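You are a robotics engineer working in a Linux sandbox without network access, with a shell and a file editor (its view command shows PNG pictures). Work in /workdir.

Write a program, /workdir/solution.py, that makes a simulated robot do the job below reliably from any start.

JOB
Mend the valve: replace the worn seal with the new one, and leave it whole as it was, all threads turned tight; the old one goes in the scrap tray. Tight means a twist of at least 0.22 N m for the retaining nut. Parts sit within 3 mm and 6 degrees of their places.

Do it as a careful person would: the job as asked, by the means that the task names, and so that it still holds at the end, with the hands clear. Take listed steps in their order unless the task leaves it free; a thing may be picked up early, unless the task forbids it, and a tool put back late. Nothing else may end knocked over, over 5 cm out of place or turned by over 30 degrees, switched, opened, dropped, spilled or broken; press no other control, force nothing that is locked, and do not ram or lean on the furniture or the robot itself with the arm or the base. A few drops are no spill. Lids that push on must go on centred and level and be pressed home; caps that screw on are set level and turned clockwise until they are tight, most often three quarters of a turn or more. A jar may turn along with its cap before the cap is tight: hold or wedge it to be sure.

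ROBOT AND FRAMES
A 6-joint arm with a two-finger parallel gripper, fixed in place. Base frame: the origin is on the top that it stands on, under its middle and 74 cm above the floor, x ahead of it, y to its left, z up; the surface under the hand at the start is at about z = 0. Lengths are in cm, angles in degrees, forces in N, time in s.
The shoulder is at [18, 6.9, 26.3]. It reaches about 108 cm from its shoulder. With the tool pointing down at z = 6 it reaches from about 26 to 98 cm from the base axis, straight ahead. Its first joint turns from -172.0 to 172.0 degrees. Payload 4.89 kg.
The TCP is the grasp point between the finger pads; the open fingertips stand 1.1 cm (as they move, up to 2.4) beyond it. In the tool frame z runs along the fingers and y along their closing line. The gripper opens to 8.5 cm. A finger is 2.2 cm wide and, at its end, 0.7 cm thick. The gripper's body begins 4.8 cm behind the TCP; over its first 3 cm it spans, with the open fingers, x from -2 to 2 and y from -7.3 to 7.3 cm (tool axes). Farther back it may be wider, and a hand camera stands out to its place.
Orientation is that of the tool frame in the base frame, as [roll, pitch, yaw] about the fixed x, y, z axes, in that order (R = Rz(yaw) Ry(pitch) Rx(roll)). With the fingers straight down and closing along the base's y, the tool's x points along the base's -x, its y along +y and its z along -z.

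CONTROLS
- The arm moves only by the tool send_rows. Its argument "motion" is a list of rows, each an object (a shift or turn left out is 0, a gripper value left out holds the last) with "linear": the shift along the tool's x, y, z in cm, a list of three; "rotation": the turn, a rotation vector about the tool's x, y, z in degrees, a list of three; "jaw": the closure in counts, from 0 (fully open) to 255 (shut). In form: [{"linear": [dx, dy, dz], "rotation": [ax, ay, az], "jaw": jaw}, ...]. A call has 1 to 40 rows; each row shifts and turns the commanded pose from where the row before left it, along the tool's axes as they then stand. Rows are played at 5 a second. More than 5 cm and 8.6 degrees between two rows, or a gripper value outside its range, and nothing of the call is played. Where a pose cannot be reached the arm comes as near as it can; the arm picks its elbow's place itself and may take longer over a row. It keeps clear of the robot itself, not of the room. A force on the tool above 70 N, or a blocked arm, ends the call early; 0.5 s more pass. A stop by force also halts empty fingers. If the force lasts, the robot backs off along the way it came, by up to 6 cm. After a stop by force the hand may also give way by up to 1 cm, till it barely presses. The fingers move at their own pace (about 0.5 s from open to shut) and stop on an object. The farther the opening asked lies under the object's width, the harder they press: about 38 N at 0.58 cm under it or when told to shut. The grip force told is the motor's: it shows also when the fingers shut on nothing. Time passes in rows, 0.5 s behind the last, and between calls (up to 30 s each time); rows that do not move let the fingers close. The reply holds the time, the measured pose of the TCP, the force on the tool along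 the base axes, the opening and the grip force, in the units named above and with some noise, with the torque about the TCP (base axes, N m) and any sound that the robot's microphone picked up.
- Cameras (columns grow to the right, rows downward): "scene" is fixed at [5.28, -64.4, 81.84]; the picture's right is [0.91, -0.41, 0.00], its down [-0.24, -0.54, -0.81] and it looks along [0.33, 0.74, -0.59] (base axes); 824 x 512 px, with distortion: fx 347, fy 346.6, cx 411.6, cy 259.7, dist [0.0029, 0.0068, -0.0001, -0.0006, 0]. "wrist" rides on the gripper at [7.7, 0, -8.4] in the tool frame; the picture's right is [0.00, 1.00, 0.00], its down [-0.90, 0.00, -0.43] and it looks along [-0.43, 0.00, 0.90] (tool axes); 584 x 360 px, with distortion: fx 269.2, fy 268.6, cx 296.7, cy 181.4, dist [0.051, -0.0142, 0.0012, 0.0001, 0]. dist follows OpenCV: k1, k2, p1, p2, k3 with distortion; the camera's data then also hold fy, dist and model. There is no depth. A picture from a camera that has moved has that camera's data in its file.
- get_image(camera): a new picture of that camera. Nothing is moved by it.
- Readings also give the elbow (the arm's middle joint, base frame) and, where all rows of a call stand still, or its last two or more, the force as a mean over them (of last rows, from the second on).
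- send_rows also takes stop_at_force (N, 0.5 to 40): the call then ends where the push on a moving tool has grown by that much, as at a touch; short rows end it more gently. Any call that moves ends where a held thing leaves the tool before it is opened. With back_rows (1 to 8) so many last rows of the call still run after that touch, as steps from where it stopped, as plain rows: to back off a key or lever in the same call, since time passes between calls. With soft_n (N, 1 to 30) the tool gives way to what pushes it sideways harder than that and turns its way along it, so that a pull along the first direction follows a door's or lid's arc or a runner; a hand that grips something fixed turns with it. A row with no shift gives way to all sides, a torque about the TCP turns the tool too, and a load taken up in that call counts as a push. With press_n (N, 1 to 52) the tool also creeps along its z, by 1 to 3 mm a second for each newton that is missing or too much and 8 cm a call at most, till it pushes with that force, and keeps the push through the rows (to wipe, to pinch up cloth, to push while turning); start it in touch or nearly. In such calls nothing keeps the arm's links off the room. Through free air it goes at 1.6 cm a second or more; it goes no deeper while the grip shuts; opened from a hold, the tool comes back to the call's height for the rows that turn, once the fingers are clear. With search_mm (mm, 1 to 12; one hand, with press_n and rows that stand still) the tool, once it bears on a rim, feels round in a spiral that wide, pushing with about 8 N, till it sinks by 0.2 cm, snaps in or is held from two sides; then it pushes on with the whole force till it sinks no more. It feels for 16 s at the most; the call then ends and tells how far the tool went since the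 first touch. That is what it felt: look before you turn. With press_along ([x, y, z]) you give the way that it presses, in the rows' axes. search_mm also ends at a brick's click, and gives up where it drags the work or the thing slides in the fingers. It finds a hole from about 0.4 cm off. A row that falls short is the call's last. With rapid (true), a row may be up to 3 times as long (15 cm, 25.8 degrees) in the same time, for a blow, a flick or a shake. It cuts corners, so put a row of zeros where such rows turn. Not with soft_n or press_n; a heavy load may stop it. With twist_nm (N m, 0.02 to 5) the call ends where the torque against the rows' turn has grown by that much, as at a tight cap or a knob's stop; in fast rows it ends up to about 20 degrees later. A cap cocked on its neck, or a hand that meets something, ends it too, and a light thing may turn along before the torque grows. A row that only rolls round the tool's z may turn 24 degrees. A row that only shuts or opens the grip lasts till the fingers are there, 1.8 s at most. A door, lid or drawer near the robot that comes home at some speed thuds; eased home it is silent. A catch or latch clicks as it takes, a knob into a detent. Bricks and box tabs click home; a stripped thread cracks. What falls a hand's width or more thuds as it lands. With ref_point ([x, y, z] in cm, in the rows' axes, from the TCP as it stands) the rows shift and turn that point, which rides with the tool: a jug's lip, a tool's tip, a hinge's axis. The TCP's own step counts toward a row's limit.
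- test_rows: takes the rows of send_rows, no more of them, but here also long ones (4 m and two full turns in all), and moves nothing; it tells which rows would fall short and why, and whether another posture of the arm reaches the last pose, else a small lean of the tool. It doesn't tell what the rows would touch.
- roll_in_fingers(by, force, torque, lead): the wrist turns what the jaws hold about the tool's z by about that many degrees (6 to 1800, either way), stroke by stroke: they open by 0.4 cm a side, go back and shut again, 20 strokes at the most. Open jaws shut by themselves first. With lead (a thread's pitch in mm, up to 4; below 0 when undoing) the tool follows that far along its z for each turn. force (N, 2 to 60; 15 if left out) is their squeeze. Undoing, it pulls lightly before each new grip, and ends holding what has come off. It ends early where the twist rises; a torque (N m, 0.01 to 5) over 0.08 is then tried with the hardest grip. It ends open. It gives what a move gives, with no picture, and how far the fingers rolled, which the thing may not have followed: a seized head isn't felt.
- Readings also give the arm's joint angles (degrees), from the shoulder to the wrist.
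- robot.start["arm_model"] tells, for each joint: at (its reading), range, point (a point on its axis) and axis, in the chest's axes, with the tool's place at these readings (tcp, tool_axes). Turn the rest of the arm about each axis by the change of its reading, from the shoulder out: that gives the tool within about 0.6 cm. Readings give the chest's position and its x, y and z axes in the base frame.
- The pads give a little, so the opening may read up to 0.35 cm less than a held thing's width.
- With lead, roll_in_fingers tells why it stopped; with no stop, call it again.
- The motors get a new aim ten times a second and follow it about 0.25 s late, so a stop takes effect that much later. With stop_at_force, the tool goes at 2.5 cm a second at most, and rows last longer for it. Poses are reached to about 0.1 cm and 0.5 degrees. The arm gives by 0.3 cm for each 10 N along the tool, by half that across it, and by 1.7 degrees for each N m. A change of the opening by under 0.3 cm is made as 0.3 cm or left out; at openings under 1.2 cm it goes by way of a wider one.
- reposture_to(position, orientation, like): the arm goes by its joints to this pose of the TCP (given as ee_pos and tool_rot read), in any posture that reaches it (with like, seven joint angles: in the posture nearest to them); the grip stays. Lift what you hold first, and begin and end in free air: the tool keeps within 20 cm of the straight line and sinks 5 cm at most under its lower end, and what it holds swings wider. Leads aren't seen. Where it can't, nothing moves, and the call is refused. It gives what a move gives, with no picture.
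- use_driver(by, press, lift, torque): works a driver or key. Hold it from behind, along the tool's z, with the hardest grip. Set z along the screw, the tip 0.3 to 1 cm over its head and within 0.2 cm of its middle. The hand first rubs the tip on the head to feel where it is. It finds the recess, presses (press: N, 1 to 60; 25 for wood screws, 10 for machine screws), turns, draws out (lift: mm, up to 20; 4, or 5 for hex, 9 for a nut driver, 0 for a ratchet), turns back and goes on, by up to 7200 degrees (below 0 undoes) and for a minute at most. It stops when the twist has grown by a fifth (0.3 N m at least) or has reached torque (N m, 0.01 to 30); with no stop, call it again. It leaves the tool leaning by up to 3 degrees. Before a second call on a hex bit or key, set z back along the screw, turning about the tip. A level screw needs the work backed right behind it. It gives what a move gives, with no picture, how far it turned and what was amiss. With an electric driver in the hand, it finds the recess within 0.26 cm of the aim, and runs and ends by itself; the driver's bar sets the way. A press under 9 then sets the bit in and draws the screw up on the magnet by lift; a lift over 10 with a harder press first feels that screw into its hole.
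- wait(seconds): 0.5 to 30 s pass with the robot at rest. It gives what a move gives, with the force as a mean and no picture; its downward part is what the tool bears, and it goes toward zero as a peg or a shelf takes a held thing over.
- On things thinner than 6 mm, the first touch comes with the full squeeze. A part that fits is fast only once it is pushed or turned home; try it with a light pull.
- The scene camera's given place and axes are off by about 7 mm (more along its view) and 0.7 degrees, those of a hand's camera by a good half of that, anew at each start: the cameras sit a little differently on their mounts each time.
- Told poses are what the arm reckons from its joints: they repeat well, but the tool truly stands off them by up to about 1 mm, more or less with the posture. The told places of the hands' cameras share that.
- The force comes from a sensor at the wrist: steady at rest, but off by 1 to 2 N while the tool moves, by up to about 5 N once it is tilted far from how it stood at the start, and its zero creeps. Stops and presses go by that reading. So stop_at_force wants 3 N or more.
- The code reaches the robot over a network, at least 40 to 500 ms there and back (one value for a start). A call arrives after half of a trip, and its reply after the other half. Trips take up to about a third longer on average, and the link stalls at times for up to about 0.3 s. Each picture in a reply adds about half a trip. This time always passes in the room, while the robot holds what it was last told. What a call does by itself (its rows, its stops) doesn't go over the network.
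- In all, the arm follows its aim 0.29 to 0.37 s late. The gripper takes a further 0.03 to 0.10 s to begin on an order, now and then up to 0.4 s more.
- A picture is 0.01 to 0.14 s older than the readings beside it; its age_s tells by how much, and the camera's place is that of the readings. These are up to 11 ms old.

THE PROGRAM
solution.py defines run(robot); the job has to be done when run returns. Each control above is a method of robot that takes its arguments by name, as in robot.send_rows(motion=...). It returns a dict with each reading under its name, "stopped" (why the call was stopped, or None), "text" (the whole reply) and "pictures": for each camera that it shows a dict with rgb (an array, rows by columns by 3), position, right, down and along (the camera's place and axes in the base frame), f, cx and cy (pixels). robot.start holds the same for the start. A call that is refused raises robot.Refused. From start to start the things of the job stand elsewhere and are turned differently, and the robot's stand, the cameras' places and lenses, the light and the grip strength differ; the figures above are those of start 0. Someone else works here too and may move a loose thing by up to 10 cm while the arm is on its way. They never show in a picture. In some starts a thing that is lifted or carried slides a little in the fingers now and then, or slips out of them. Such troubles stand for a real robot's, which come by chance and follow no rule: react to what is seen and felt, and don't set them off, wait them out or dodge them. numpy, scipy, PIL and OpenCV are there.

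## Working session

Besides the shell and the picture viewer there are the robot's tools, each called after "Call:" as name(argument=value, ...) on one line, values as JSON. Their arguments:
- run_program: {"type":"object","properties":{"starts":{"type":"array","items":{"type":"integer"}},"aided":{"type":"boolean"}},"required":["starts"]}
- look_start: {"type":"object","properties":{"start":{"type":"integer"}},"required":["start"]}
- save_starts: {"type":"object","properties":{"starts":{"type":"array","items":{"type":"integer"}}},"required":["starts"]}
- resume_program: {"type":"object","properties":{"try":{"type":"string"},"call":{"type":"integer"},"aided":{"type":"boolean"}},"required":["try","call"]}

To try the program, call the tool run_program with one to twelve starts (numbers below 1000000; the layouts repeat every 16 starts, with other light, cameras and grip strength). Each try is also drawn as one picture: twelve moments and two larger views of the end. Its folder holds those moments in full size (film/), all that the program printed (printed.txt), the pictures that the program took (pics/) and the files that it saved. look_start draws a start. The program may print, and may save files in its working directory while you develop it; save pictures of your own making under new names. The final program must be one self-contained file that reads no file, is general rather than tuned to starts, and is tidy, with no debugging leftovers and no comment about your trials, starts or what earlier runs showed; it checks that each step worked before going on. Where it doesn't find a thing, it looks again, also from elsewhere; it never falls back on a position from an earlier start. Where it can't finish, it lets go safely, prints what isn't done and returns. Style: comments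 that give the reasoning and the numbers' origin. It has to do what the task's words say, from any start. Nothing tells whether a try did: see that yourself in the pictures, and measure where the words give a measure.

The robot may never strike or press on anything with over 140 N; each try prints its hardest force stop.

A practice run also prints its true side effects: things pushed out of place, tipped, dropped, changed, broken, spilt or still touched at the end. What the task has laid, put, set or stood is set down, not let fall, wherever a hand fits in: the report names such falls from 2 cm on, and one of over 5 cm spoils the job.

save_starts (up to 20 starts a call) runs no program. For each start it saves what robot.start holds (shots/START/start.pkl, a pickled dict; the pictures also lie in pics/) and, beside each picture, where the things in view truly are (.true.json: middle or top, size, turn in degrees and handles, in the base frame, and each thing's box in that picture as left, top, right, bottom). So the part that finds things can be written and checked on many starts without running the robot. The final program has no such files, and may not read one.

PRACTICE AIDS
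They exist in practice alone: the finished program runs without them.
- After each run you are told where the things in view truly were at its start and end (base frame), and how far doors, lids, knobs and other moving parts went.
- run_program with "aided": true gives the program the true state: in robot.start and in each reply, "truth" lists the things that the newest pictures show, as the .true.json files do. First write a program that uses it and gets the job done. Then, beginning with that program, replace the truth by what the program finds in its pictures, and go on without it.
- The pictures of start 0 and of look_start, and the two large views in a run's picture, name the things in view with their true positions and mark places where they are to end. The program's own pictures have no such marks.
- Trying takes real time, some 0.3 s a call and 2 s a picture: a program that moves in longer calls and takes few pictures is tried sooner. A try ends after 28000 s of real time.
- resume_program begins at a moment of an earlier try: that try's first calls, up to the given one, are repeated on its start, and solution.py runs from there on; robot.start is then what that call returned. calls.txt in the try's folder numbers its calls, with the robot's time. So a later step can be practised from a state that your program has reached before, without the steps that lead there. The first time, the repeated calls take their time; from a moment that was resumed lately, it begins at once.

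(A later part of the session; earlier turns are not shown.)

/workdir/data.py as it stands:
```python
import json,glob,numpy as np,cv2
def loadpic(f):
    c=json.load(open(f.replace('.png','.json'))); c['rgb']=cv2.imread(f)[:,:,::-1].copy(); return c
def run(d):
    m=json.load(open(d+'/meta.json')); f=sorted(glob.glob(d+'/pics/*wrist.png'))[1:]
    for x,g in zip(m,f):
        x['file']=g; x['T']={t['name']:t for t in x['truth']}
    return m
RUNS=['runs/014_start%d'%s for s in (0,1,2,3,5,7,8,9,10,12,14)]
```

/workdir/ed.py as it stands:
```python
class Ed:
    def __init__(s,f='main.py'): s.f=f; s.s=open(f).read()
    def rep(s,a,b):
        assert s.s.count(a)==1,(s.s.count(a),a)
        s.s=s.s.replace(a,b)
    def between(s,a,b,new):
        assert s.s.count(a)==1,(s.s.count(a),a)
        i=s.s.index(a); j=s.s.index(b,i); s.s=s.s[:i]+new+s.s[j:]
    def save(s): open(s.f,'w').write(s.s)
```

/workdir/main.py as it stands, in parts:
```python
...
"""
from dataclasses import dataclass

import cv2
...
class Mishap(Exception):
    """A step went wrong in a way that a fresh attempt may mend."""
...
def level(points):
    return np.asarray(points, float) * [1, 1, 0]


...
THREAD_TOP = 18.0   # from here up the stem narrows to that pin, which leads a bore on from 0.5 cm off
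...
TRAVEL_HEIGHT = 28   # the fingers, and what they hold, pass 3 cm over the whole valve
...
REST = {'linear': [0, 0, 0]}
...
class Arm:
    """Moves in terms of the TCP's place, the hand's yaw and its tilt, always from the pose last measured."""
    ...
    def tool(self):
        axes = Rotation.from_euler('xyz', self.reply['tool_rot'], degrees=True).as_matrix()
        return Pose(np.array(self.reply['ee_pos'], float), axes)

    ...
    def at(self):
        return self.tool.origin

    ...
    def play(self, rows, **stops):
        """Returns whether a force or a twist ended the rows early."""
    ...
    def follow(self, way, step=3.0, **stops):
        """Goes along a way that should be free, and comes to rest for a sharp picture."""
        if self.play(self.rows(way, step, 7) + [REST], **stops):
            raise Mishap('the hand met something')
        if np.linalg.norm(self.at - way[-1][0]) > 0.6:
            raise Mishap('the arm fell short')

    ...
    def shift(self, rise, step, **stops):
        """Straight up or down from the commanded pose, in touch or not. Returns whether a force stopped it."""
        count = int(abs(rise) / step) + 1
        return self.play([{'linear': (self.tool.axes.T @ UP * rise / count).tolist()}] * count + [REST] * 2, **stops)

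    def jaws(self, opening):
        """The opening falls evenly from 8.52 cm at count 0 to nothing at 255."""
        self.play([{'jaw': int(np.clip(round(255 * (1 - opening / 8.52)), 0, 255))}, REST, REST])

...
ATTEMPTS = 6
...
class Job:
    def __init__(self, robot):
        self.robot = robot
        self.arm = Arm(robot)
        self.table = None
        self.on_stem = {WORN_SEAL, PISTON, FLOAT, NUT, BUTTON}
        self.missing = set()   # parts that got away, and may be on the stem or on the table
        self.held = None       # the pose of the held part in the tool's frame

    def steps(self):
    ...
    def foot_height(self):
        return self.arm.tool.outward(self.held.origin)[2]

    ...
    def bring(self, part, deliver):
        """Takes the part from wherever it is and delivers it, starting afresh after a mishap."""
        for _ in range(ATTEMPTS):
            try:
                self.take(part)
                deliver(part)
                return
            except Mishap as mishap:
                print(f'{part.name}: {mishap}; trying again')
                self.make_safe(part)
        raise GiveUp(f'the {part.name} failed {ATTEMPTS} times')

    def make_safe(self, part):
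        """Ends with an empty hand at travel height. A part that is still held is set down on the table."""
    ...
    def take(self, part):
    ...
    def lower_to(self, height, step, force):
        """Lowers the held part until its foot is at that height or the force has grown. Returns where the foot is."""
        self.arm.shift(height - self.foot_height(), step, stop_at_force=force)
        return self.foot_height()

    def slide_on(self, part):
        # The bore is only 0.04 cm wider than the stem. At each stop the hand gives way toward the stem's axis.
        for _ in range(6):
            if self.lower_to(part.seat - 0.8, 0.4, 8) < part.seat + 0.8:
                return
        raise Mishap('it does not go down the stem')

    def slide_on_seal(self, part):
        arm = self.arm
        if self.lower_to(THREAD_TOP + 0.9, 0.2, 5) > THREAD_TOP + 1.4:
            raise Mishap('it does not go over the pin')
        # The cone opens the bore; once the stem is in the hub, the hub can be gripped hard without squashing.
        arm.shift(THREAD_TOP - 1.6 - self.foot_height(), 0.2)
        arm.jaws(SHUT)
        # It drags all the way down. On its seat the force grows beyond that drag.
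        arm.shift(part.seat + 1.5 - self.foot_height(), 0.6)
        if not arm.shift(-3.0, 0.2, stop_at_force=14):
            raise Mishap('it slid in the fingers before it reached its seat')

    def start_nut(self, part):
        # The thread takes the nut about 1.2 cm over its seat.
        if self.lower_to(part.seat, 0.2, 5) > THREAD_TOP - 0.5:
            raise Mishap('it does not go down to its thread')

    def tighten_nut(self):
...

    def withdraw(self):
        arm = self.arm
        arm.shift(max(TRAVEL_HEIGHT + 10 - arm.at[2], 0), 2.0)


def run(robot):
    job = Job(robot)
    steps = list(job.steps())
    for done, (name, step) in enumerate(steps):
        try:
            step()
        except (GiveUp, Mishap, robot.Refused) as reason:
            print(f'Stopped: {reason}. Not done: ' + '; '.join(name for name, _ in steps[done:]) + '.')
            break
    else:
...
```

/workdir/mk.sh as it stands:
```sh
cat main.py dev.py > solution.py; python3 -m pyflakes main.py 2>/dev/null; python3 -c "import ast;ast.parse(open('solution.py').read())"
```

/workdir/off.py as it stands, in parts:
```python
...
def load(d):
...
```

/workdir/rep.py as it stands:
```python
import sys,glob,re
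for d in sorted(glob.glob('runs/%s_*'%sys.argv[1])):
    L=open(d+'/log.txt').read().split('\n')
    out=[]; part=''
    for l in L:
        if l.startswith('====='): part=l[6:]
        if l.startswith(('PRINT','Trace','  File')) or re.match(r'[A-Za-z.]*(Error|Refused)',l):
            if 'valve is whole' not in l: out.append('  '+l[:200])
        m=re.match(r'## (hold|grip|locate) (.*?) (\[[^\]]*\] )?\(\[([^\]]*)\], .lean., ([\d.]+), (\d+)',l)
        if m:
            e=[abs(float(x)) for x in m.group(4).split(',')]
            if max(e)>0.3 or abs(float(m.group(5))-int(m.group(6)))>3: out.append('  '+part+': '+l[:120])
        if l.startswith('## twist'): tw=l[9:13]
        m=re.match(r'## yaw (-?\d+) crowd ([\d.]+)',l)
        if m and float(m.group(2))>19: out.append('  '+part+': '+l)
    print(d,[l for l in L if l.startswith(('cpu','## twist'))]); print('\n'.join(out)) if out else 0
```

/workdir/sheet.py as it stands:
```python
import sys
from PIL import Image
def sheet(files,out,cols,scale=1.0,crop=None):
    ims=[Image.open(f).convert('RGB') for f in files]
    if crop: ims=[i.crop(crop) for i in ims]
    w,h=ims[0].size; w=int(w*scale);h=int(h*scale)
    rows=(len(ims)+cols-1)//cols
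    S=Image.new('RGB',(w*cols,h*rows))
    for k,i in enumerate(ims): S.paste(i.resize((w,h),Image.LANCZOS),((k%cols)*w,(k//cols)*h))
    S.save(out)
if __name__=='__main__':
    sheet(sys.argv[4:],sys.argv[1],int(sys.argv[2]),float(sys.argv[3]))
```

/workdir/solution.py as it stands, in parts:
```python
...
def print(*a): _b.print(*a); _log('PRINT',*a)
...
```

View /workdir/v/map.png

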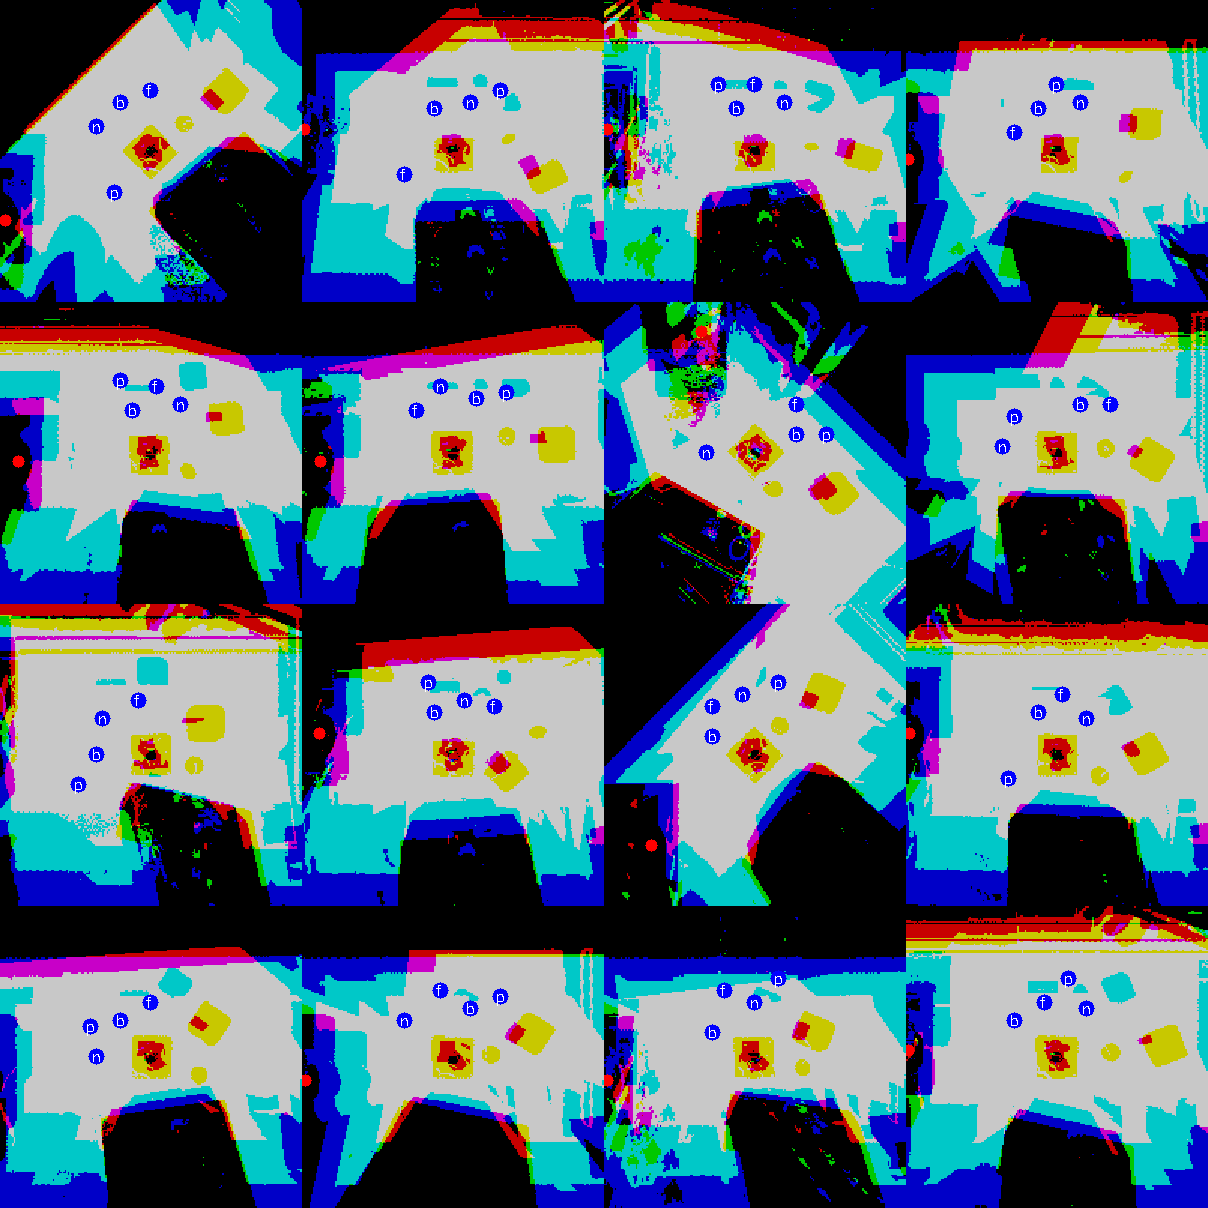

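```bash
cd /workdir && cp main.py solution.py && cat >> solution.py <<'EOF'
def run(robot):
    robot.start.setdefault('arm_model',{'point':[[6,0,0]]})
    arm=Arm(robot)
    for k in range(6):
        s=arm.shift(13.4-arm.at[2],0.4,stop_at_force=8)
        print(s,arm.at,arm.reply['contact_force'],arm.reply['text'][:0])
        if arm.at[2]<15: break
EOF
```

```text
(no output)
```

Call:
resume_program(try="020_start43", call=185)

```text
start 43: the program ran to its end; ended at 583 s after 6 calls; force stops 0; side effects: valve float is still touched; picture: runs/021_start43/film.png
truly, at the start (base frame, cm): new seal middle [69.0, 13.8, 0.8], turned -11.0 degrees; piston middle [55.0, 6.8, 9.2], turned 0.0 degrees; float middle [55.0, 6.8, 13.6], turned 0.0 degrees; retaining nut middle [55.0, 6.8, 16.7], turned 0.0 degrees; flush button middle [55.0, 6.8, 20.0], turned 0.0 degrees; worn seal middle [55.0, 6.8, 5.8], turned 0.0 degrees; valve scrap top [84.2, 6.5, 0.4], turned -30.0 degrees
truly, at the end (base frame, cm): new seal middle [55.0, 6.8, 5.8], turned -44.0 degrees; piston middle [55.0, 6.7, 9.2], turned 10.0 degrees; float middle [55.0, 6.7, 16.0], turned 1.0 degrees; retaining nut middle [66.9, -3.2, 1.4], turned 7.0 degrees; flush button middle [42.9, -3.3, 1.3], turned -23.0 degrees; worn seal middle [84.1, 6.5, 1.2], turned 57.0 degrees; valve scrap top [84.2, 6.5, 0.4], turned -30.0 degrees; leaflet middle [59.2, 36.4, 13.3], turned 3.0 degrees; scrap tray middle [84.2, 6.5, 1.1], turned -30.0 degrees
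True [54.63  6.3  20.59] [0.9, 0.8, 0.2] 
True [54.69  6.31 20.47] [2.9, 2.3, -1.7] 
True [54.7   6.33 16.91] [2.5, 1.7, -1.4] 
True [54.68  6.32 16.83] [3.0, 1.8, -1.7] 
True [54.69  6.32 16.7 ] [2.7, 2.1, -1.6] 
True [54.69  6.3  16.65] [0.6, 2.9, 1.1]
```

```bash
cd /workdir && cp main.py solution.py && cat >> solution.py <<'EOF'
def run(robot):
    robot.start.setdefault('arm_model',{'point':[[6,0,0]]})
    arm=Arm(robot); 
    arm.play([REST]*3); z=np.array(arm.reply['mean force']); p0=arm.at; y0=arm.yaw; zt=np.array(arm.reply['ft_torque'])
    def show(t): print(t,arm.reply['clock'],arm.at,round(arm.tilt,1),np.round(arm.reply.get('mean force',arm.reply['contact_force'])-z,1),np.round(arm.reply['ft_torque']-zt,2),(arm.reply['stopped'] or '')[:150])
    def back():
        arm.shift(p0[2]-arm.at[2],0.6); arm.follow([(p0,y0,45)],0.5); show('back')
    show('start')
    for k in range(2):
        arm.shift(13.4-arm.at[2],0.4,stop_at_force=10,soft_n=2); show('soft')
        if arm.at[2]<15: break
    back()
    for k in range(2):
        arm.shift(13.4-arm.at[2],0.4,stop_at_force=20); show('20N')
        if arm.at[2]<15: break
    back()
    for k in range(6):
        arm.shift(13.4-arm.at[2],0.4,stop_at_force=8); show('8N')
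        if arm.at[2]<15: break
        arm.play([REST]*3); f=level(arm.reply['mean force']-z); show('rest')
        arm.play([{'linear':(arm.tool.axes.T@(0.08*f/np.linalg.norm(f))).tolist()},REST,REST]); show('nudge')
EOF
```

```text
(no output)
```

Call:
resume_program(try="020_start43", call=185)

```text
start 43: the program ran to its end; ended at 605 s after 9 calls; force stops 0; side effects: valve float is still touched; picture: runs/022_start43/film.png
truly, at the start (base frame, cm): new seal middle [69.0, 13.8, 0.8], turned -11.0 degrees; piston middle [55.0, 6.8, 9.2], turned 0.0 degrees; float middle [55.0, 6.8, 13.6], turned 0.0 degrees; retaining nut middle [55.0, 6.8, 16.7], turned 0.0 degrees; flush button middle [55.0, 6.8, 20.0], turned 0.0 degrees; worn seal middle [55.0, 6.8, 5.8], turned 0.0 degrees; valve scrap top [84.2, 6.5, 0.4], turned -30.0 degrees
truly, at the end (base frame, cm): new seal middle [55.0, 6.8, 5.8], turned -44.0 degrees; piston middle [55.0, 6.7, 9.2], turned 10.0 degrees; float middle [55.0, 6.7, 13.6], turned 1.0 degrees; retaining nut middle [66.9, -3.2, 1.4], turned 7.0 degrees; flush button middle [42.9, -3.3, 1.3], turned -23.0 degrees; worn seal middle [84.1, 6.5, 1.2], turned 57.0 degrees; valve scrap top [84.2, 6.5, 0.4], turned -30.0 degrees; leaflet middle [59.2, 36.4, 13.3], turned 3.0 degrees; scrap tray middle [84.2, 6.5, 1.1], turned -30.0 degrees
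start 573.1 [54.57  6.16 23.37] 44.1 [0. 0. 0.] [0. 0. 0.] 
soft 575.8 [54.67  6.32 20.44] 44.7 [ 0.   0.1 -1. ] [ 0.09 -0.06 -0.01] stopped in row 10: the force on the tool changed by as much as was asked; the commanded pose now lies on the row's line, as far along as the tool got
soft 580.2 [54.73  6.31 14.24] 44.8 [-0.4  0.3  1.6] [0.06 0.01 0.02] stopped in row 18: the force on the tool changed by as much as was asked; the commanded pose now lies on the row's line, as far along as the tool got
back 586.1 [54.61  6.16 23.42] 45.3 [ 0.   0.4 -0.2] [-0.03 -0.01 -0.03] 
20N 592.5 [54.7   6.28 14.24] 45.5 [-1.5  6.1 20.7] [ 0.08 -0.06 -0.02] stopped in row 28: the force on the tool changed by as much as was asked; the commanded pose now lies on the row's line, as far along as the tool got
back 598.4 [54.59  6.24 23.35] 45.0 [-0.4 -0.2 -0.6] [ 0.09 -0.07 -0.01] 
8N 604.4 [54.7   6.3  14.25] 45.2 [-0.5  0.6  1.4] [ 0.02 -0.06 -0.03] stopped in row 26: the force on the tool changed by as much as was asked; the commanded pose now lies on the row's line, as far along as the tool got
```

```bash
cd /workdir && python3 - <<'EOF'
from ed import Ed
e=Ed()
e.between("    def slide_on(self, part):","    def slide_on_seal",'''    def feed_down(self, height, step, force, enough):
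        """Like lower_to, but the hand gives way sideways, since a bore is only 0.04 cm wider than the stem.

        The stem's shoulder may stop it once or twice before the foot is lower than `enough`.
        """
        for _ in range(4):
            self.arm.shift(height - self.foot_height(), step, stop_at_force=force, soft_n=3)
            if self.foot_height() < enough:
                return
        raise Mishap('it does not go down the stem')

    def slide_on(self, part):
        self.feed_down(part.seat - 0.8, 0.4, 10, part.seat + 0.3)

''')
e.rep('''        if self.lower_to(part.seat, 0.2, 5) > THREAD_TOP - 0.5:
            raise Mishap('it does not go down to its thread')
''','''        self.feed_down(part.seat, 0.2, 6, THREAD_TOP - 0.5)
''')
e.rep('''        self.held = None       # the pose of the held part in the tool's frame
''','''        self.part = None       # the part being worked on
        self.held = None       # its pose in the tool's frame, while it is in the fingers
''')
e.rep('''        for _ in range(ATTEMPTS):
            try:
                self.take(part)''','''        self.part = part
        for _ in range(ATTEMPTS):
            try:
                self.take(part)''')
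e.between("    def withdraw(self):","def run(robot)",'''    def withdraw(self):
        """Sets down what is still held, if need be right where it is, and raises the hand clear of everything."""
        arm = self.arm
        if self.held is not None:
            with suppress(GiveUp, Mishap, self.robot.Refused):
                self.make_safe(self.part)
        if self.held is not None:
            with suppress(Mishap):
                arm.shift(-arm.at[2], 0.4, stop_at_force=4)
            arm.jaws(8.5)
        arm.shift(max(TRAVEL_HEIGHT + 10 - arm.at[2], 0), 2.0)


''')
e.rep("from dataclasses import dataclass\n","from contextlib import suppress\nfrom dataclasses import dataclass\n")
e.save()
EOF
sh mk.sh
```

```text
(no output)
```

Call:
run_program(starts=[34,35,36,38,42,43,44,45,46,47,54,58], aided=true)

```text
start 34: the program ran to its end; ended at 867 s after 272 calls; force stops 0; side effects: none; picture: runs/023_start34/film.png
truly, at the start (base frame, cm): new seal middle [73.9, 3.7, 0.8], turned -126.0 degrees; piston middle [55.0, 6.8, 9.2], turned 0.0 degrees; float middle [55.0, 6.8, 13.6], turned 0.0 degrees; retaining nut middle [55.0, 6.8, 16.7], turned 0.0 degrees; flush button middle [55.0, 6.8, 20.0], turned 0.0 degrees; worn seal middle [55.0, 6.8, 5.8], turned 0.0 degrees; valve scrap top [90.5, 6.6, 0.4], turned 16.0 degrees; leaflet middle [57.7, 28.7, 13.3], turned -8.0 degrees
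truly, at the end (base frame, cm): new seal middle [55.0, 6.8, 5.8], turned -102.0 degrees; piston middle [55.0, 6.8, 9.2], turned 0.0 degrees; float middle [55.0, 6.7, 13.6], turned -1.0 degrees; retaining nut middle [55.0, 6.8, 16.8], turned -1.0 degrees; flush button middle [55.0, 6.8, 20.0], turned 0.0 degrees; worn seal middle [90.5, 6.6, 1.2], turned -8.0 degrees; valve scrap top [90.5, 6.6, 0.4], turned 16.0 degrees; leaflet middle [57.7, 28.7, 13.3], turned -8.0 degrees
The valve is whole on its new seal, the nut is tight, and the worn seal lies in the scrap tray.

start 35: the program ran to its end; ended at 826 s after 273 calls; force stops 0; side effects: none; picture: runs/023_start35/film.png
truly, at the start (base frame, cm): new seal middle [76.8, 4.2, 0.8], turned -28.0 degrees; piston middle [55.0, -3.2, 9.2], turned 0.0 degrees; float middle [55.0, -3.2, 13.6], turned 0.0 degrees; retaining nut middle [55.0, -3.2, 16.7], turned 0.0 degrees; flush button middle [55.0, -3.2, 20.0], turned 0.0 degrees; worn seal middle [55.0, -3.2, 5.8], turned 0.0 degrees; valve scrap top [83.3, -13.2, 0.4], turned 5.0 degrees
truly, at the end (base frame, cm): new seal middle [55.0, -3.2, 5.8], turned -65.0 degrees; piston middle [55.0, -3.2, 9.2], turned -1.0 degrees; float middle [55.0, -3.2, 13.6], turned 1.0 degrees; retaining nut middle [55.0, -3.2, 16.7], turned 3.0 degrees; flush button middle [55.0, -3.2, 20.0], turned 0.0 degrees; worn seal middle [83.3, -13.3, 1.2], turned 52.0 degrees; valve scrap top [83.3, -13.2, 0.4], turned 5.0 degrees; scrap tray middle [83.3, -13.2, 1.1], turned 5.0 degrees
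The valve is whole on its new seal, the nut is tight, and the worn seal lies in the scrap tray.

start 36: the program ran to its end; ended at 846 s after 266 calls; force stops 0; side effects: none; picture: runs/023_start36/film.png
truly, at the start (base frame, cm): new seal middle [62.9, 2.4, 0.8], turned -66.0 degrees; piston middle [50.0, -3.2, 9.2], turned 0.0 degrees; float middle [50.0, -3.2, 13.6], turned 0.0 degrees; retaining nut middle [50.0, -3.2, 16.7], turned 0.0 degrees; flush button middle [50.0, -3.2, 20.0], turned 0.0 degrees; worn seal middle [50.0, -3.2, 5.8], turned 0.0 degrees; valve scrap top [75.2, -15.3, 0.4], turned -7.0 degrees; leaflet middle [60.8, 27.2, 13.3], turned 8.0 degrees
truly, at the end (base frame, cm): new seal middle [50.0, -3.3, 5.8], turned -104.0 degrees; piston middle [50.1, -3.2, 9.2], turned 10.0 degrees; float middle [50.0, -3.2, 13.6], turned -9.0 degrees; retaining nut middle [50.0, -3.2, 16.7], turned 1.0 degrees; flush button middle [50.0, -3.2, 20.0], turned 1.0 degrees; worn seal middle [75.3, -15.0, 1.2], turned -178.0 degrees; valve scrap top [75.3, -15.3, 0.4], turned -7.0 degrees; scrap tray middle [75.3, -15.3, 1.1], turned -7.0 degrees
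The valve is whole on its new seal, the nut is tight, and the worn seal lies in the scrap tray.

start 38: the program ran to its end; ended at 1148 s after 1166 calls; force stops 0; side effects: none; picture: runs/023_start38/film.png
truly, at the start (base frame, cm): new seal middle [29.4, 52.2, 0.8], turned 117.0 degrees; piston middle [23.5, 40.2, 9.2], turned 45.0 degrees; float middle [23.5, 40.2, 13.6], turned 45.0 degrees; retaining nut middle [23.5, 40.2, 16.7], turned 45.0 degrees; flush button middle [23.5, 40.2, 20.0], turned 45.0 degrees; worn seal middle [23.5, 40.2, 5.8], turned 45.0 degrees; valve scrap top [49.7, 53.5, 0.4], turned 50.0 degrees
truly, at the end (base frame, cm): new seal middle [23.4, 40.2, 5.8], turned -12.0 degrees; piston middle [23.6, 40.2, 9.2], turned 94.0 degrees; float middle [23.5, 40.1, 13.6], turned 44.0 degrees; retaining nut middle [3.5, 36.2, 1.4], turned 22.0 degrees; flush button middle [37.5, 34.2, 1.3], turned 26.0 degrees; worn seal middle [49.5, 53.4, 1.2], turned 98.0 degrees; valve scrap top [49.7, 53.5, 0.4], turned 50.0 degrees; leaflet middle [4.0, 64.8, 13.3], turned 30.0 degrees
retaining nut: the arm cannot get there; trying again
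retaining nut: the arm cannot get there; trying again
retaining nut: the arm cannot get there; trying again
retaining nut: the arm cannot get there; trying again
piston: it is no longer where it was seen; trying again
retaining nut: the arm cannot get there; trying again
retaining nut: the arm cannot get there; trying again
retaining nut: the arm cannot get there; trying again
retaining nut: the arm cannot get there; trying again
retaining nut: the arm cannot get there; trying again
retaining nut: the arm cannot get there; trying again
Stopped: the retaining nut failed 6 times. Not done: put on the retaining nut; tighten the retaining nut; put on the flush button.

start 42: the program ran to its end; ended at 833 s after 301 calls; force stops 0; side effects: none; picture: runs/023_start42/film.png
truly, at the start (base frame, cm): new seal middle [48.6, -40.3, 0.8], turned 173.0 degrees; piston middle [40.2, -30.5, 9.2], turned -45.0 degrees; float middle [40.2, -30.5, 13.6], turned -45.0 degrees; retaining nut middle [40.2, -30.5, 16.7], turned -45.0 degrees; flush button middle [40.2, -30.5, 20.0], turned -45.0 degrees; worn seal middle [40.2, -30.5, 5.8], turned -45.0 degrees; valve scrap top [62.6, -51.2, 0.4], turned -67.0 degrees
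truly, at the end (base frame, cm): new seal middle [40.2, -30.5, 5.8], turned 65.0 degrees; piston middle [40.2, -30.5, 9.2], turned -55.0 degrees; float middle [40.2, -30.5, 13.6], turned -45.0 degrees; retaining nut middle [40.2, -30.5, 16.8], turned -38.0 degrees; flush button middle [40.2, -30.5, 20.0], turned -45.0 degrees; worn seal middle [62.5, -51.4, 1.2], turned 106.0 degrees; valve scrap top [62.6, -51.2, 0.4], turned -67.0 degrees
The valve is whole on its new seal, the nut is tight, and the worn seal lies in the scrap tray.

start 43: the program ran to its end; ended at 913 s after 275 calls; force stops 0; side effects: none; picture: runs/023_start43/film.png
truly, at the start (base frame, cm): new seal middle [69.0, 13.8, 0.8], turned -11.0 degrees; piston middle [55.0, 6.8, 9.2], turned 0.0 degrees; float middle [55.0, 6.8, 13.6], turned 0.0 degrees; retaining nut middle [55.0, 6.8, 16.7], turned 0.0 degrees; flush button middle [55.0, 6.8, 20.0], turned 0.0 degrees; worn seal middle [55.0, 6.8, 5.8], turned 0.0 degrees; valve scrap top [84.2, 6.5, 0.4], turned -30.0 degrees
truly, at the end (base frame, cm): new seal middle [55.0, 6.8, 5.8], turned -67.0 degrees; piston middle [55.1, 6.8, 9.2], turned -1.0 degrees; float middle [55.0, 6.8, 13.6], turned -1.0 degrees; retaining nut middle [55.0, 6.8, 16.8], turned 10.0 degrees; flush button middle [55.0, 6.8, 20.0], turned -1.0 degrees; worn seal middle [84.2, 6.4, 1.2], turned 46.0 degrees; valve scrap top [84.2, 6.5, 0.4], turned -30.0 degrees; scrap tray middle [84.2, 6.5, 1.1], turned -30.0 degrees
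The valve is whole on its new seal, the nut is tight, and the worn seal lies in the scrap tray.

start 44: the program ran to its end; ended at 917 s after 295 calls; force stops 0; side effects: none; picture: runs/023_start44/film.png
truly, at the start (base frame, cm): new seal middle [75.6, -2.1, 0.8], turned 150.0 degrees; piston middle [60.0, -8.2, 9.2], turned 0.0 degrees; float middle [60.0, -8.2, 13.6], turned 0.0 degrees; retaining nut middle [60.0, -8.2, 16.7], turned 0.0 degrees; flush button middle [60.0, -8.2, 20.0], turned 0.0 degrees; worn seal middle [60.0, -8.2, 5.8], turned 0.0 degrees; valve scrap top [78.8, -19.1, 0.4], turned -56.0 degrees
truly, at the end (base frame, cm): new seal middle [60.0, -8.2, 5.8], turned 2.0 degrees; piston middle [60.0, -8.3, 9.2], turned -3.0 degrees; float middle [60.1, -8.3, 13.6], turned 0.0 degrees; retaining nut middle [60.0, -8.2, 16.8], turned -32.0 degrees; flush button middle [60.0, -8.2, 20.0], turned 0.0 degrees; worn seal middle [78.7, -19.1, 1.2], turned 121.0 degrees; valve scrap top [78.8, -19.0, 0.4], turned -56.0 degrees
retaining nut: it slipped out of the fingers; trying again
The valve is whole on its new seal, the nut is tight, and the worn seal lies in the scrap tray.

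start 45: the program ran to its end; ended at 886 s after 290 calls; force stops 0; side effects: none; picture: runs/023_start45/film.png
truly, at the start (base frame, cm): new seal middle [67.7, -9.0, 0.8], turned -92.0 degrees; piston middle [55.0, -8.2, 9.2], turned 0.0 degrees; float middle [55.0, -8.2, 13.6], turned 0.0 degrees; retaining nut middle [55.0, -8.2, 16.7], turned 0.0 degrees; flush button middle [55.0, -8.2, 20.0], turned 0.0 degrees; worn seal middle [55.0, -8.2, 5.8], turned 0.0 degrees; valve scrap top [80.8, -16.1, 0.4], turned 33.0 degrees; leaflet middle [57.2, 19.5, 13.3], turned 12.0 degrees
truly, at the end (base frame, cm): new seal middle [55.0, -8.3, 5.8], turned -115.0 degrees; piston middle [55.0, -8.2, 9.2], turned 0.0 degrees; float middle [55.0, -8.3, 13.6], turned 10.0 degrees; retaining nut middle [55.0, -8.2, 16.8], turned -5.0 degrees; flush button middle [55.0, -8.2, 20.0], turned 1.0 degrees; worn seal middle [80.7, -16.0, 1.2], turned -8.0 degrees; valve scrap top [80.8, -16.1, 0.4], turned 33.0 degrees; scrap tray middle [80.8, -16.1, 1.1], turned 33.0 degrees
new seal: the fingers are empty; trying again
The valve is whole on its new seal, the nut is tight, and the worn seal lies in the scrap tray.

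start 46: the program ran to its end; ended at 574 s after 177 calls; force stops 0; side effects: none; picture: runs/023_start46/film.png
truly, at the start (base frame, cm): new seal middle [71.4, -4.8, 0.8], turned -20.0 degrees; piston middle [55.0, -8.2, 9.2], turned 0.0 degrees; float middle [55.0, -8.2, 13.6], turned 0.0 degrees; retaining nut middle [55.0, -8.2, 16.7], turned 0.0 degrees; flush button middle [55.0, -8.2, 20.0], turned 0.0 degrees; worn seal middle [55.0, -8.2, 5.8], turned 0.0 degrees; valve scrap top [74.8, -17.1, 0.4], turned -159.0 degrees
truly, at the end (base frame, cm): new seal middle [71.4, -4.8, 0.8], turned -20.0 degrees; piston middle [39.0, -26.1, 2.6], turned 21.0 degrees; float middle [57.1, -28.2, 1.8], turned -17.0 degrees; retaining nut middle [49.0, -22.2, 1.4], turned -11.0 degrees; flush button middle [41.0, -16.2, 1.3], turned 24.0 degrees; worn seal middle [69.6, -12.2, 2.4], turned 34.0 degrees; valve scrap top [74.8, -17.2, 0.4], turned -159.0 degrees; leaflet middle [66.2, 16.2, 13.3], turned 8.0 degrees
float: it slipped out of the fingers; trying again
float: it is no longer where it was seen; trying again
worn seal: it slipped out of the fingers; trying again
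Stopped: the worn seal is nowhere to be seen. Not done: lay the worn seal in the scrap tray; put on the new seal; put on the piston; put on the float; put on the retaining nut; tighten the retaining nut; put on the flush button.

start 47: the program ran to its end; ended at 144 s after 84 calls; force stops 0; side effects: none; picture: runs/023_start47/film.png
truly, at the start (base frame, cm): new seal middle [72.8, 0.3, 0.8], turned -104.0 degrees; piston middle [55.0, 1.8, 9.2], turned 0.0 degrees; float middle [55.0, 1.8, 13.6], turned 0.0 degrees; retaining nut middle [55.0, 1.8, 16.7], turned 0.0 degrees; flush button middle [55.0, 1.8, 20.0], turned 0.0 degrees; worn seal middle [55.0, 1.8, 5.8], turned 0.0 degrees; valve scrap top [90.3, -2.1, 0.4], turned -21.0 degrees
truly, at the end (base frame, cm): new seal middle [72.8, 0.3, 0.8], turned -104.0 degrees; piston middle [55.0, 1.8, 9.2], turned 0.0 degrees; float middle [55.0, 1.8, 13.6], turned 0.0 degrees; retaining nut middle [55.0, 1.8, 16.7], turned 0.0 degrees; flush button middle [31.5, -26.1, 1.3], turned -83.0 degrees; worn seal middle [55.0, 1.8, 5.8], turned 0.0 degrees; valve scrap top [90.3, -2.1, 0.4], turned -21.0 degrees; leaflet middle [57.3, 37.2, 13.3], turned 12.0 degrees
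flush button: it slipped out of the fingers; trying again
flush button: it is no longer where it was seen; trying again
Stopped: the flush button is nowhere to be seen. Not done: take off the flush button; take off the retaining nut; take off the float; take off the piston; lay the worn seal in the scrap tray; put on the new seal; put on the piston; put on the float; put on the retaining nut; tighten the retaining nut; put on the flush button.

start 54: the program ran to its end; ended at 1314 s after 728 calls; force stops 0; side effects: none; picture: runs/023_start54/film.png
truly, at the start (base frame, cm): new seal middle [29.4, 52.2, 0.8], turned 117.0 degrees; piston middle [23.5, 40.2, 9.2], turned 45.0 degrees; float middle [23.5, 40.2, 13.6], turned 45.0 degrees; retaining nut middle [23.5, 40.2, 16.7], turned 45.0 degrees; flush button middle [23.5, 40.2, 20.0], turned 45.0 degrees; worn seal middle [23.5, 40.2, 5.8], turned 45.0 degrees; valve scrap top [49.7, 53.5, 0.4], turned 50.0 degrees
truly, at the end (base frame, cm): new seal middle [29.4, 52.2, 0.8], turned 117.0 degrees; piston middle [23.5, 40.2, 9.2], turned 45.0 degrees; float middle [23.5, 40.2, 13.6], turned 45.0 degrees; retaining nut middle [23.5, 40.2, 17.8], turned 12.0 degrees; flush button middle [37.5, 34.2, 1.3], turned 35.0 degrees; worn seal middle [23.5, 40.2, 5.8], turned 45.0 degrees; valve scrap top [49.7, 53.5, 0.4], turned 50.0 degrees; leaflet middle [4.0, 64.8, 13.3], turned 30.0 degrees
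retaining nut: the arm cannot get there; trying again
retaining nut: it does not come off its thread; trying again
retaining nut: the arm cannot get there; trying again
retaining nut: the arm cannot get there; trying again
retaining nut: the arm cannot get there; trying again
retaining nut: the arm cannot get there; trying again
Stopped: the retaining nut failed 6 times. Not done: take off the retaining nut; take off the float; take off the piston; lay the worn seal in the scrap tray; put on the new seal; put on the piston; put on the float; put on the retaining nut; tighten the retaining nut; put on the flush button.

start 58: the program ran to its end; ended at 870 s after 316 calls; force stops 0; side effects: none; picture: runs/023_start58/film.png
truly, at the start (base frame, cm): new seal middle [48.6, -40.3, 0.8], turned 173.0 degrees; piston middle [40.2, -30.5, 9.2], turned -45.0 degrees; float middle [40.2, -30.5, 13.6], turned -45.0 degrees; retaining nut middle [40.2, -30.5, 16.7], turned -45.0 degrees; flush button middle [40.2, -30.5, 20.0], turned -45.0 degrees; worn seal middle [40.2, -30.5, 5.8], turned -45.0 degrees; valve scrap top [62.6, -51.2, 0.4], turned -67.0 degrees
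truly, at the end (base frame, cm): new seal middle [40.2, -30.5, 5.8], turned 145.0 degrees; piston middle [40.1, -30.7, 9.2], turned -44.0 degrees; float middle [40.2, -30.6, 13.6], turned -45.0 degrees; retaining nut middle [40.2, -30.5, 16.7], turned -40.0 degrees; flush button middle [40.2, -30.5, 20.0], turned -42.0 degrees; worn seal middle [62.6, -51.2, 1.2], turned -43.0 degrees; valve scrap top [62.6, -51.2, 0.4], turned -67.0 degrees
flush button: it slipped out of the fingers; trying again
The valve is whole on its new seal, the nut is tight, and the worn seal lies in the scrap tray.
```

```bash
cd /workdir && python3 rep.py 023 | grep -v "PRINT\|twist" | sort | uniq -c | head -20; grep -A14 "===== retaining nut park" runs/023_start54/log.txt | cut -c1-200 | tail -9; grep -c " test " runs/023_start54/log.txt; grep " test " runs/023_start54/log.txt | sed -n '1,4p;50,54p' | cut -c1-150; for s in 44 46 47 58; do echo "--- $s"; grep -B5 "PRINT.*slipped" runs/023_start$s/log.txt | cut -c1-190; done
```

```text
      1   : ## yaw 135 crowd 19.7
      1   float put_on: ## yaw 135 crowd 19.7
      1   flush button park: ## locate flush button [54.73, 26.85, 0.0] ([23.23, 52.95, -0.05], 'lean', 0.0, 180)
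      1   flush button park: ## yaw -5 crowd 55.7
      1   flush button put_on: ## yaw 135 crowd 19.7
      1   new seal put_on: ## grip new seal ([-6.35, -2.75, 0.0], 'lean', 0.0, 0)
      1   new seal put_on: ## yaw 135 crowd 19.7
      1   piston put_on: ## yaw 135 crowd 19.7
      1   retaining nut park: ## hold retaining nut ([-0.01, 0.0, 0.39], 'lean', 1.0, 0)
      1   retaining nut park: ## hold retaining nut ([-0.03, 0.0, 0.36], 'lean', 1.0, 0)
      2   retaining nut put_on: ## yaw 135 crowd 19.7
      1   worn seal scrap: ## hold worn seal ([-0.03, -0.16, 0.31], 'lean', 0.0, 0)
      1   worn seal scrap: ## hold worn seal ([-0.13, 0.06, 0.42], 'lean', 0.0, 0)
      1   worn seal scrap: ## hold worn seal ([-0.17, -0.12, 0.31], 'lean', 0.0, 0)
      1   worn seal scrap: ## hold worn seal ([0.01, -0.09, 0.35], 'lean', 0.0, 0)
      1   worn seal scrap: ## hold worn seal ([0.01, -0.13, 0.31], 'lean', 1.0, 2)
      1   worn seal scrap: ## hold worn seal ([0.06, -0.04, 0.42], 'lean', 0.0, 0)
      1   worn seal scrap: ## yaw 105 crowd 19.3
      1   worn seal scrap: ## yaw 15 crowd 21.3
      1   worn seal scrap: ## yaw 35 crowd 20.3
50 grip/jaws 85.3 [23.51, 40.17, 18.01] F [-0.0, -0.4, 2.8] Tz 0.3 w 4.81   
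51 unscrew_nut/roll 148.4 [23.48, 40.15, 18.32] F [0.2, 0.2, 0.4] Tz 0.01 w 7.08  ['fingers rolled: -701.0'] 
52 unscrew_nut/roll 214.3 [23.47, 40.16, 18.66] F [0.0, 0.4, 0.3] Tz 0.0 w 7.05  ['fingers rolled: -720.0'] 
53 unscrew_nut/roll 277.8 [23.48, 40.1, 19.13] F [-0.2, -0.4, 0.2] Tz 0.01 w 7.05  ['fingers rolled: -720.0'] 
54 unscrew_nut/roll 296.3 [23.52, 40.15, 19.75] F [-0.5, -0.1, -0.3] Tz 0.02 w 4.76  ['fingers rolled: -180.0'] it has come off its thread and is still held
55 take_from_stem/shift 299.1 [23.49, 40.13, 23.77] F [-0.6, -0.1, -0.2] Tz -0.01 w 4.76 ([0.0, -0.0, -1.4], 2)  
56 look ['take_from_stem', 'look']
## hold retaining nut ([-0.01, 0.05, 0.09], 'lean', 1.0, 2)
## park [-20.0, -4.0, 0.0]
560
57 test would fall short: row 5, 11 (row 5: the arm would meet the robot's body; short by 2.0 cm and 12.0 degrees; no 
58 test would fall short: row 12, 18 (row 12: the arm would meet the robot's body; short by 1.8 cm and 0.0 degrees; no
59 test would fall short: row 5, 11 (row 5: the arm would meet the robot's body; short by 2.0 cm and 10.0 degrees; no 
60 test would fall short: row 12, 18 (row 12: the arm would meet the robot's body; short by 1.8 cm and 0.0 degrees; no
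106 test would fall short: row 16, 22 (row 16: the arm would meet the robot's body; short by 2.0 cm and 0.0 degrees; no
107 test would fall short: row 3, 9 (row 3: the arm would meet the robot's body; short by 2.3 cm and 2.0 degrees; no cl
108 test would fall short: row 8, 14 (row 8: the arm would meet the robot's body; short by 2.0 cm and 0.0 degrees; no c
109 test would fall short: row 10, 16 (row 10: the arm would meet the robot's body; short by 2.0 cm and 25.0 degrees; n
110 test would fall short: row 16, 22 (row 16: the arm would meet the robot's body; short by 2.0 cm and 0.0 degrees; no
--- 44
56 look ['take_from_stem', 'look']
## hold retaining nut ([-0.02, -0.0, 0.26], 'lean', 1.0, 1)
## park [-2.0, -20.0, 0.0]
## yaw 5 crowd 1.7
59 hover/travel 314.2 [59.67, -20.61, 28.03] F [-0.5, 0.3, 0.6] Tz 0.01 w 0.0 ([1.2, 1.3, -26.6], 0) ['heard: thud'] stopped in row 16: the held thing left the tool; t
PRINT retaining nut: it slipped out of the fingers; trying again
--- 46
72 look ['take_from_stem', 'look']
## hold float ([-0.08, -0.02, 0.01], 'lean', 0.0, 0)
## park [2.0, -22.0, 0.0]
## yaw 65 crowd 0.0
75 hover/travel 370.3 [56.64, -30.43, 11.41] F [2.0, 2.1, 0.6] Tz -0.12 w 0.49 ([5.5, 4.1, -9.6], 0) ['heard: thud'] stopped in row 17: the held thing left the tool; t
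PRINT float: it slipped out of the fingers; trying again
--
## hold worn seal ([-0.1, -0.01, 0.25], 'lean', 0.0, 1)
138 test would fall short: row 4, 5 (row 4: joint 3 at its end (1 is at the shoulder); short by 1.4 cm and 3.0 degrees;
139 test would fall short: row 8, 9 (row 8: joint 3 at its end (1 is at the shoulder); short by 2.7 cm and 0.0 degrees;
## yaw 105 crowd 16.7
142 hover/travel 515.4 [68.71, -15.0, 28.0] F [1.3, 0.6, 1.4] Tz 0.07 w 0.0 ([0.9, 2.8, -25.6], 39) ['heard: thud'] stopped in row 8: the held thing left the tool; th
PRINT worn seal: it slipped out of the fingers; trying again
--- 47
36 look ['take_from_stem', 'look']
## hold flush button ([0.02, 0.02, 0.05], 'lean', 0.0, 0)
## park [-14.0, -12.0, 0.0]
## yaw -5 crowd 0.3
39 hover/travel 69.8 [40.92, -10.23, 11.99] F [-0.7, 0.4, 0.4] Tz 0.01 w 0.0 ([-6.3, -9.2, -10.5], 14) ['heard: thud'] stopped in row 16: the held thing left the tool; t
PRINT flush button: it slipped out of the fingers; trying again
--- 58
271 take_from_table/go 801.3 [30.16, -46.58, 2.93] F [-0.5, -0.3, -0.2] Tz -0.01 w 6.44   
## grip flush button ([-0.01, -0.08, -0.05], 'lean', 0.0, 0)
272 grip/jaws 802.9 [30.16, -46.57, 2.95] F [-0.5, 0.2, 0.4] Tz 0.0 w 4.28   
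## yaw -15 crowd 6.3
275 put_on/travel 805.3 [30.18, -46.57, 20.15] F [-0.5, -0.1, 0.3] Tz -0.04 w 0.0 ([-0.1, 0.1, -18.8], 0) ['heard: thud'] stopped in row 7: the held thing left the tool; th
PRINT flush button: it slipped out of the fingers; trying again
```

```bash
cd /workdir && grep -A40 "PRINT flush button: it slipped" runs/023_start47/log.txt | grep -v "look \[" | cut -c1-130 | head -24; grep -A14 "PRINT float: it slipped" runs/023_start46/log.txt | grep -v "look \["| cut -c1-130;  grep -B8 "PRINT new seal" runs/023_start45/log.txt | cut -c1-150; python3 - <<'EOF'
from off import *
fs=[]
m=load('runs/023_start47'); print([(i,x['who'][0],x['T']['flush button']['centre'],x['T']['flush button']['tilt']) for i,x in enumerate(m) if x['part']]); fs+=[m[12]['file'],m[13]['file']]
m=load('runs/023_start46'); k=[i for i,x in enumerate(m) if x['part']=='worn seal']; print([(i,m[i]['who'][0],m[i]['T']['worn seal']['centre'],m[i]['T']['worn seal']['tilt']) for i in k]); fs+=[m[k[3]]['file'],m[k[4]]['file']]
k=[i for i,x in enumerate(m) if x['part']=='float']; print([(i,m[i]['who'][0],m[i]['T']['float']['centre'],m[i]['T']['float']['tilt']) for i in k]); fs+=[m[k[3]]['file'],m[k[4]]['file']]
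import os; os.system('python3 sheet.py v/s.png 2 1 '+' '.join(fs))
EOF
```

```text
PRINT flush button: it slipped out of the fingers; trying again
40 make_safe/shift 77.6 [40.92, -10.13, 27.96] F [-0.6, 0.5, -0.0] Tz 0.0 w 0.0 ([-9.4, -16.0, -26.7], 180)  
42 make_safe/jaws 80.1 [40.92, -10.13, 27.95] F [-0.5, 0.6, -0.0] Tz -0.01 w 6.44   
43 make_safe/shift 81.6 [40.92, -10.13, 27.95] F [-0.6, 0.6, 0.0] Tz -0.01 w 6.44   
## yaw 95 crowd 14.0
46 side_view/travel 87.6 [56.8, -11.04, 24.15] F [-1.4, -0.1, 1.3] Tz -0.11 w 6.44   
47 side_view/jaws 89.3 [56.8, -11.04, 24.15] F [-1.3, -0.2, 1.3] Tz -0.11 w 8.53   
## height flush button None [0.0, 2.5]
49 locate/jaws 91.3 [56.8, -11.04, 24.15] F [-1.3, -0.2, 1.2] Tz -0.11 w 8.53   
51 lookouts/look_from 94.7 [52.17, -3.55, 30.01] F [-0.8, 0.3, 0.0] Tz -0.01 w 8.53   
## locate flush button [54.73, 26.85, 0.0] ([23.23, 52.95, -0.05], 'lean', 0.0, 180)
## yaw -5 crowd 55.7
55 take_from_table/travel 101.1 [54.71, 26.92, 10.01] F [-0.7, -2.5, 4.6] Tz 0.04 w 8.55   
PRINT flush button: it is no longer where it was seen; trying again
57 make_safe/jaws 103.1 [54.72, 26.9, 9.97] F [-0.5, -2.3, 3.5] Tz 0.03 w 8.55   
58 make_safe/shift 106.4 [54.72, 27.0, 27.86] F [-0.9, 0.2, 0.4] Tz -0.01 w 8.53   
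59 locate/jaws 107.9 [54.71, 27.0, 27.85] F [-0.8, 0.4, 0.1] Tz -0.01 w 8.53   
61 lookouts/look_from 111.5 [54.6, 20.85, 30.0] F [-0.3, 0.3, 0.0] Tz -0.01 w 8.53   
64 lookouts/look_from 117.2 [49.59, 30.0, 29.99] F [-0.4, 0.0, 0.4] Tz 0.01 w 8.53   
67 lookouts/look_from 121.2 [47.09, 22.56, 44.0] F [-0.7, -0.1, 0.3] Tz -0.02 w 8.53   
70 lookouts/look_from 125.6 [71.17, 2.34, 44.09] F [-0.1, -0.1, 0.5] Tz 0.0 w 8.53   
73 lookouts/look_from 129.3 [59.94, -16.8, 44.15] F [-0.6, 0.1, 0.1] Tz -0.01 w 8.53   
76 lookouts/look_from 133.0 [37.61, -17.09, 43.86] F [-1.0, 0.4, -0.0] Tz 0.01 w 8.53   
79 lookouts/look_from 138.3 [58.49, 20.71, 43.95] F [-0.4, 0.7, 0.5] Tz 0.0 w 8.53   
PRINT float: it slipped out of the fingers; trying again
76 make_safe/shift 378.5 [56.67, -30.45, 27.99] F [2.3, 2.1, 0.0] Tz -0.12 w 0.0 ([5.3, 4.1, -26.2], 0)  
78 make_safe/jaws 381.5 [56.67, -30.45, 27.98] F [2.4, 2.0, 0.1] Tz -0.1 w 7.8   
79 make_safe/shift 383.2 [56.67, -30.45, 27.98] F [2.4, 2.0, 0.1] Tz -0.12 w 7.8   
## yaw 105 crowd 13.0
82 side_view/travel 387.9 [55.43, -21.16, 24.13] F [0.9, 0.3, 1.4] Tz 0.06 w 7.8   
83 side_view/jaws 389.8 [55.43, -21.16, 24.14] F [1.0, 0.6, 1.3] Tz 0.07 w 8.5   
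## height float None [0.0, 3.6]
85 locate/jaws 392.2 [55.43, -21.16, 24.14] F [1.0, 0.6, 1.2] Tz 0.05 w 8.5   
87 lookouts/look_from 396.1 [51.06, -12.79, 30.0] F [0.5, -0.2, -0.1] Tz 0.0 w 8.5   
## locate float [61.9, -26.3, 0.0] ([-0.1, 0.0, 0.0], 'lean', 0.0, 0)
## yaw 45 crowd 0.3
## yaw 115 crowd 5.4
124 take_from_table/travel 435.8 [68.86, -12.69, 9.99] F [1.5, 0.2, -0.1] Tz 0.17 w 8.5   
125 look ['take_from_table', 'look']
126 take_from_table/jaws 437.5 [68.86, -12.69, 10.0] F [1.5, 0.1, -0.3] Tz 0.18 w 5.6   
127 take_from_table/go 441.5 [67.97, -9.82, 2.99] F [1.6, 0.0, 0.1] Tz 0.17 w 5.6   
## grip new seal ([-6.35, -2.75, 0.0], 'lean', 0.0, 0)
128 grip/jaws 443.0 [67.97, -9.82, 2.99] F [1.7, 0.1, 0.2] Tz 0.19 w 3.11   
129 look ['take_from_table', 'look']
PRINT new seal: the fingers are empty; trying again
[(9, 'take_from_stem', [55.0, 1.8, 22.2], 0), (10, 'make_safe', [31.5, -26.1, 1.3], 180), (11, 'side_view', [31.5, -26.1, 1.3], 180), (12, 'look_from', [31.5, -26.1, 1.3], 180), (13, 'take_from_table', [31.5, -26.1, 1.3], 180), (14, 'look_from', [31.5, -26.1, 1.3], 180), (15, 'look_from', [31.5, -26.1, 1.3], 180), (16, 'look_from', [31.5, -26.1, 1.3], 180), (17, 'look_from', [31.5, -26.1, 1.3], 180), (18, 'look_from', [31.5, -26.1, 1.3], 180), (19, 'look_from', [31.5, -26.1, 1.3], 180), (20, 'look_from', [31.5, -26.1, 1.3], 180), (21, 'look_from', [31.5, -26.1, 1.3], 180)]
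[(23, 'take_from_stem', [55.0, -8.2, 21.4], 1), (24, 'make_safe', [69.6, -12.2, 2.4], 39), (25, 'side_view', [69.6, -12.2, 2.4], 39), (26, 'look_from', [69.6, -12.2, 2.4], 39), (27, 'look_from', [69.6, -12.2, 2.4], 39), (28, 'look_from', [69.6, -12.2, 2.4], 39), (29, 'look_from', [69.6, -12.2, 2.4], 39), (30, 'look_from', [69.6, -12.2, 2.4], 39), (31, 'look_from', [69.6, -12.2, 2.4], 39), (32, 'look_from', [69.6, -12.2, 2.4], 39), (33, 'look_from', [69.6, -12.2, 2.4], 39)]
[(13, 'take_from_stem', [55.0, -8.2, 22.7], 0), (14, 'make_safe', [62.0, -26.3, 1.8], 0), (15, 'side_view', [62.0, -26.3, 1.8], 0), (16, 'look_from', [62.0, -26.3, 1.8], 0), (17, 'take_from_table', [57.2, -21.2, 1.8], 0), (18, 'look_from', [57.2, -21.2, 1.8], 0), (19, 'take_from_table', [57.2, -21.2, 1.8], 0), (20, 'hover', [57.1, -28.1, 10.8], 1)]
```

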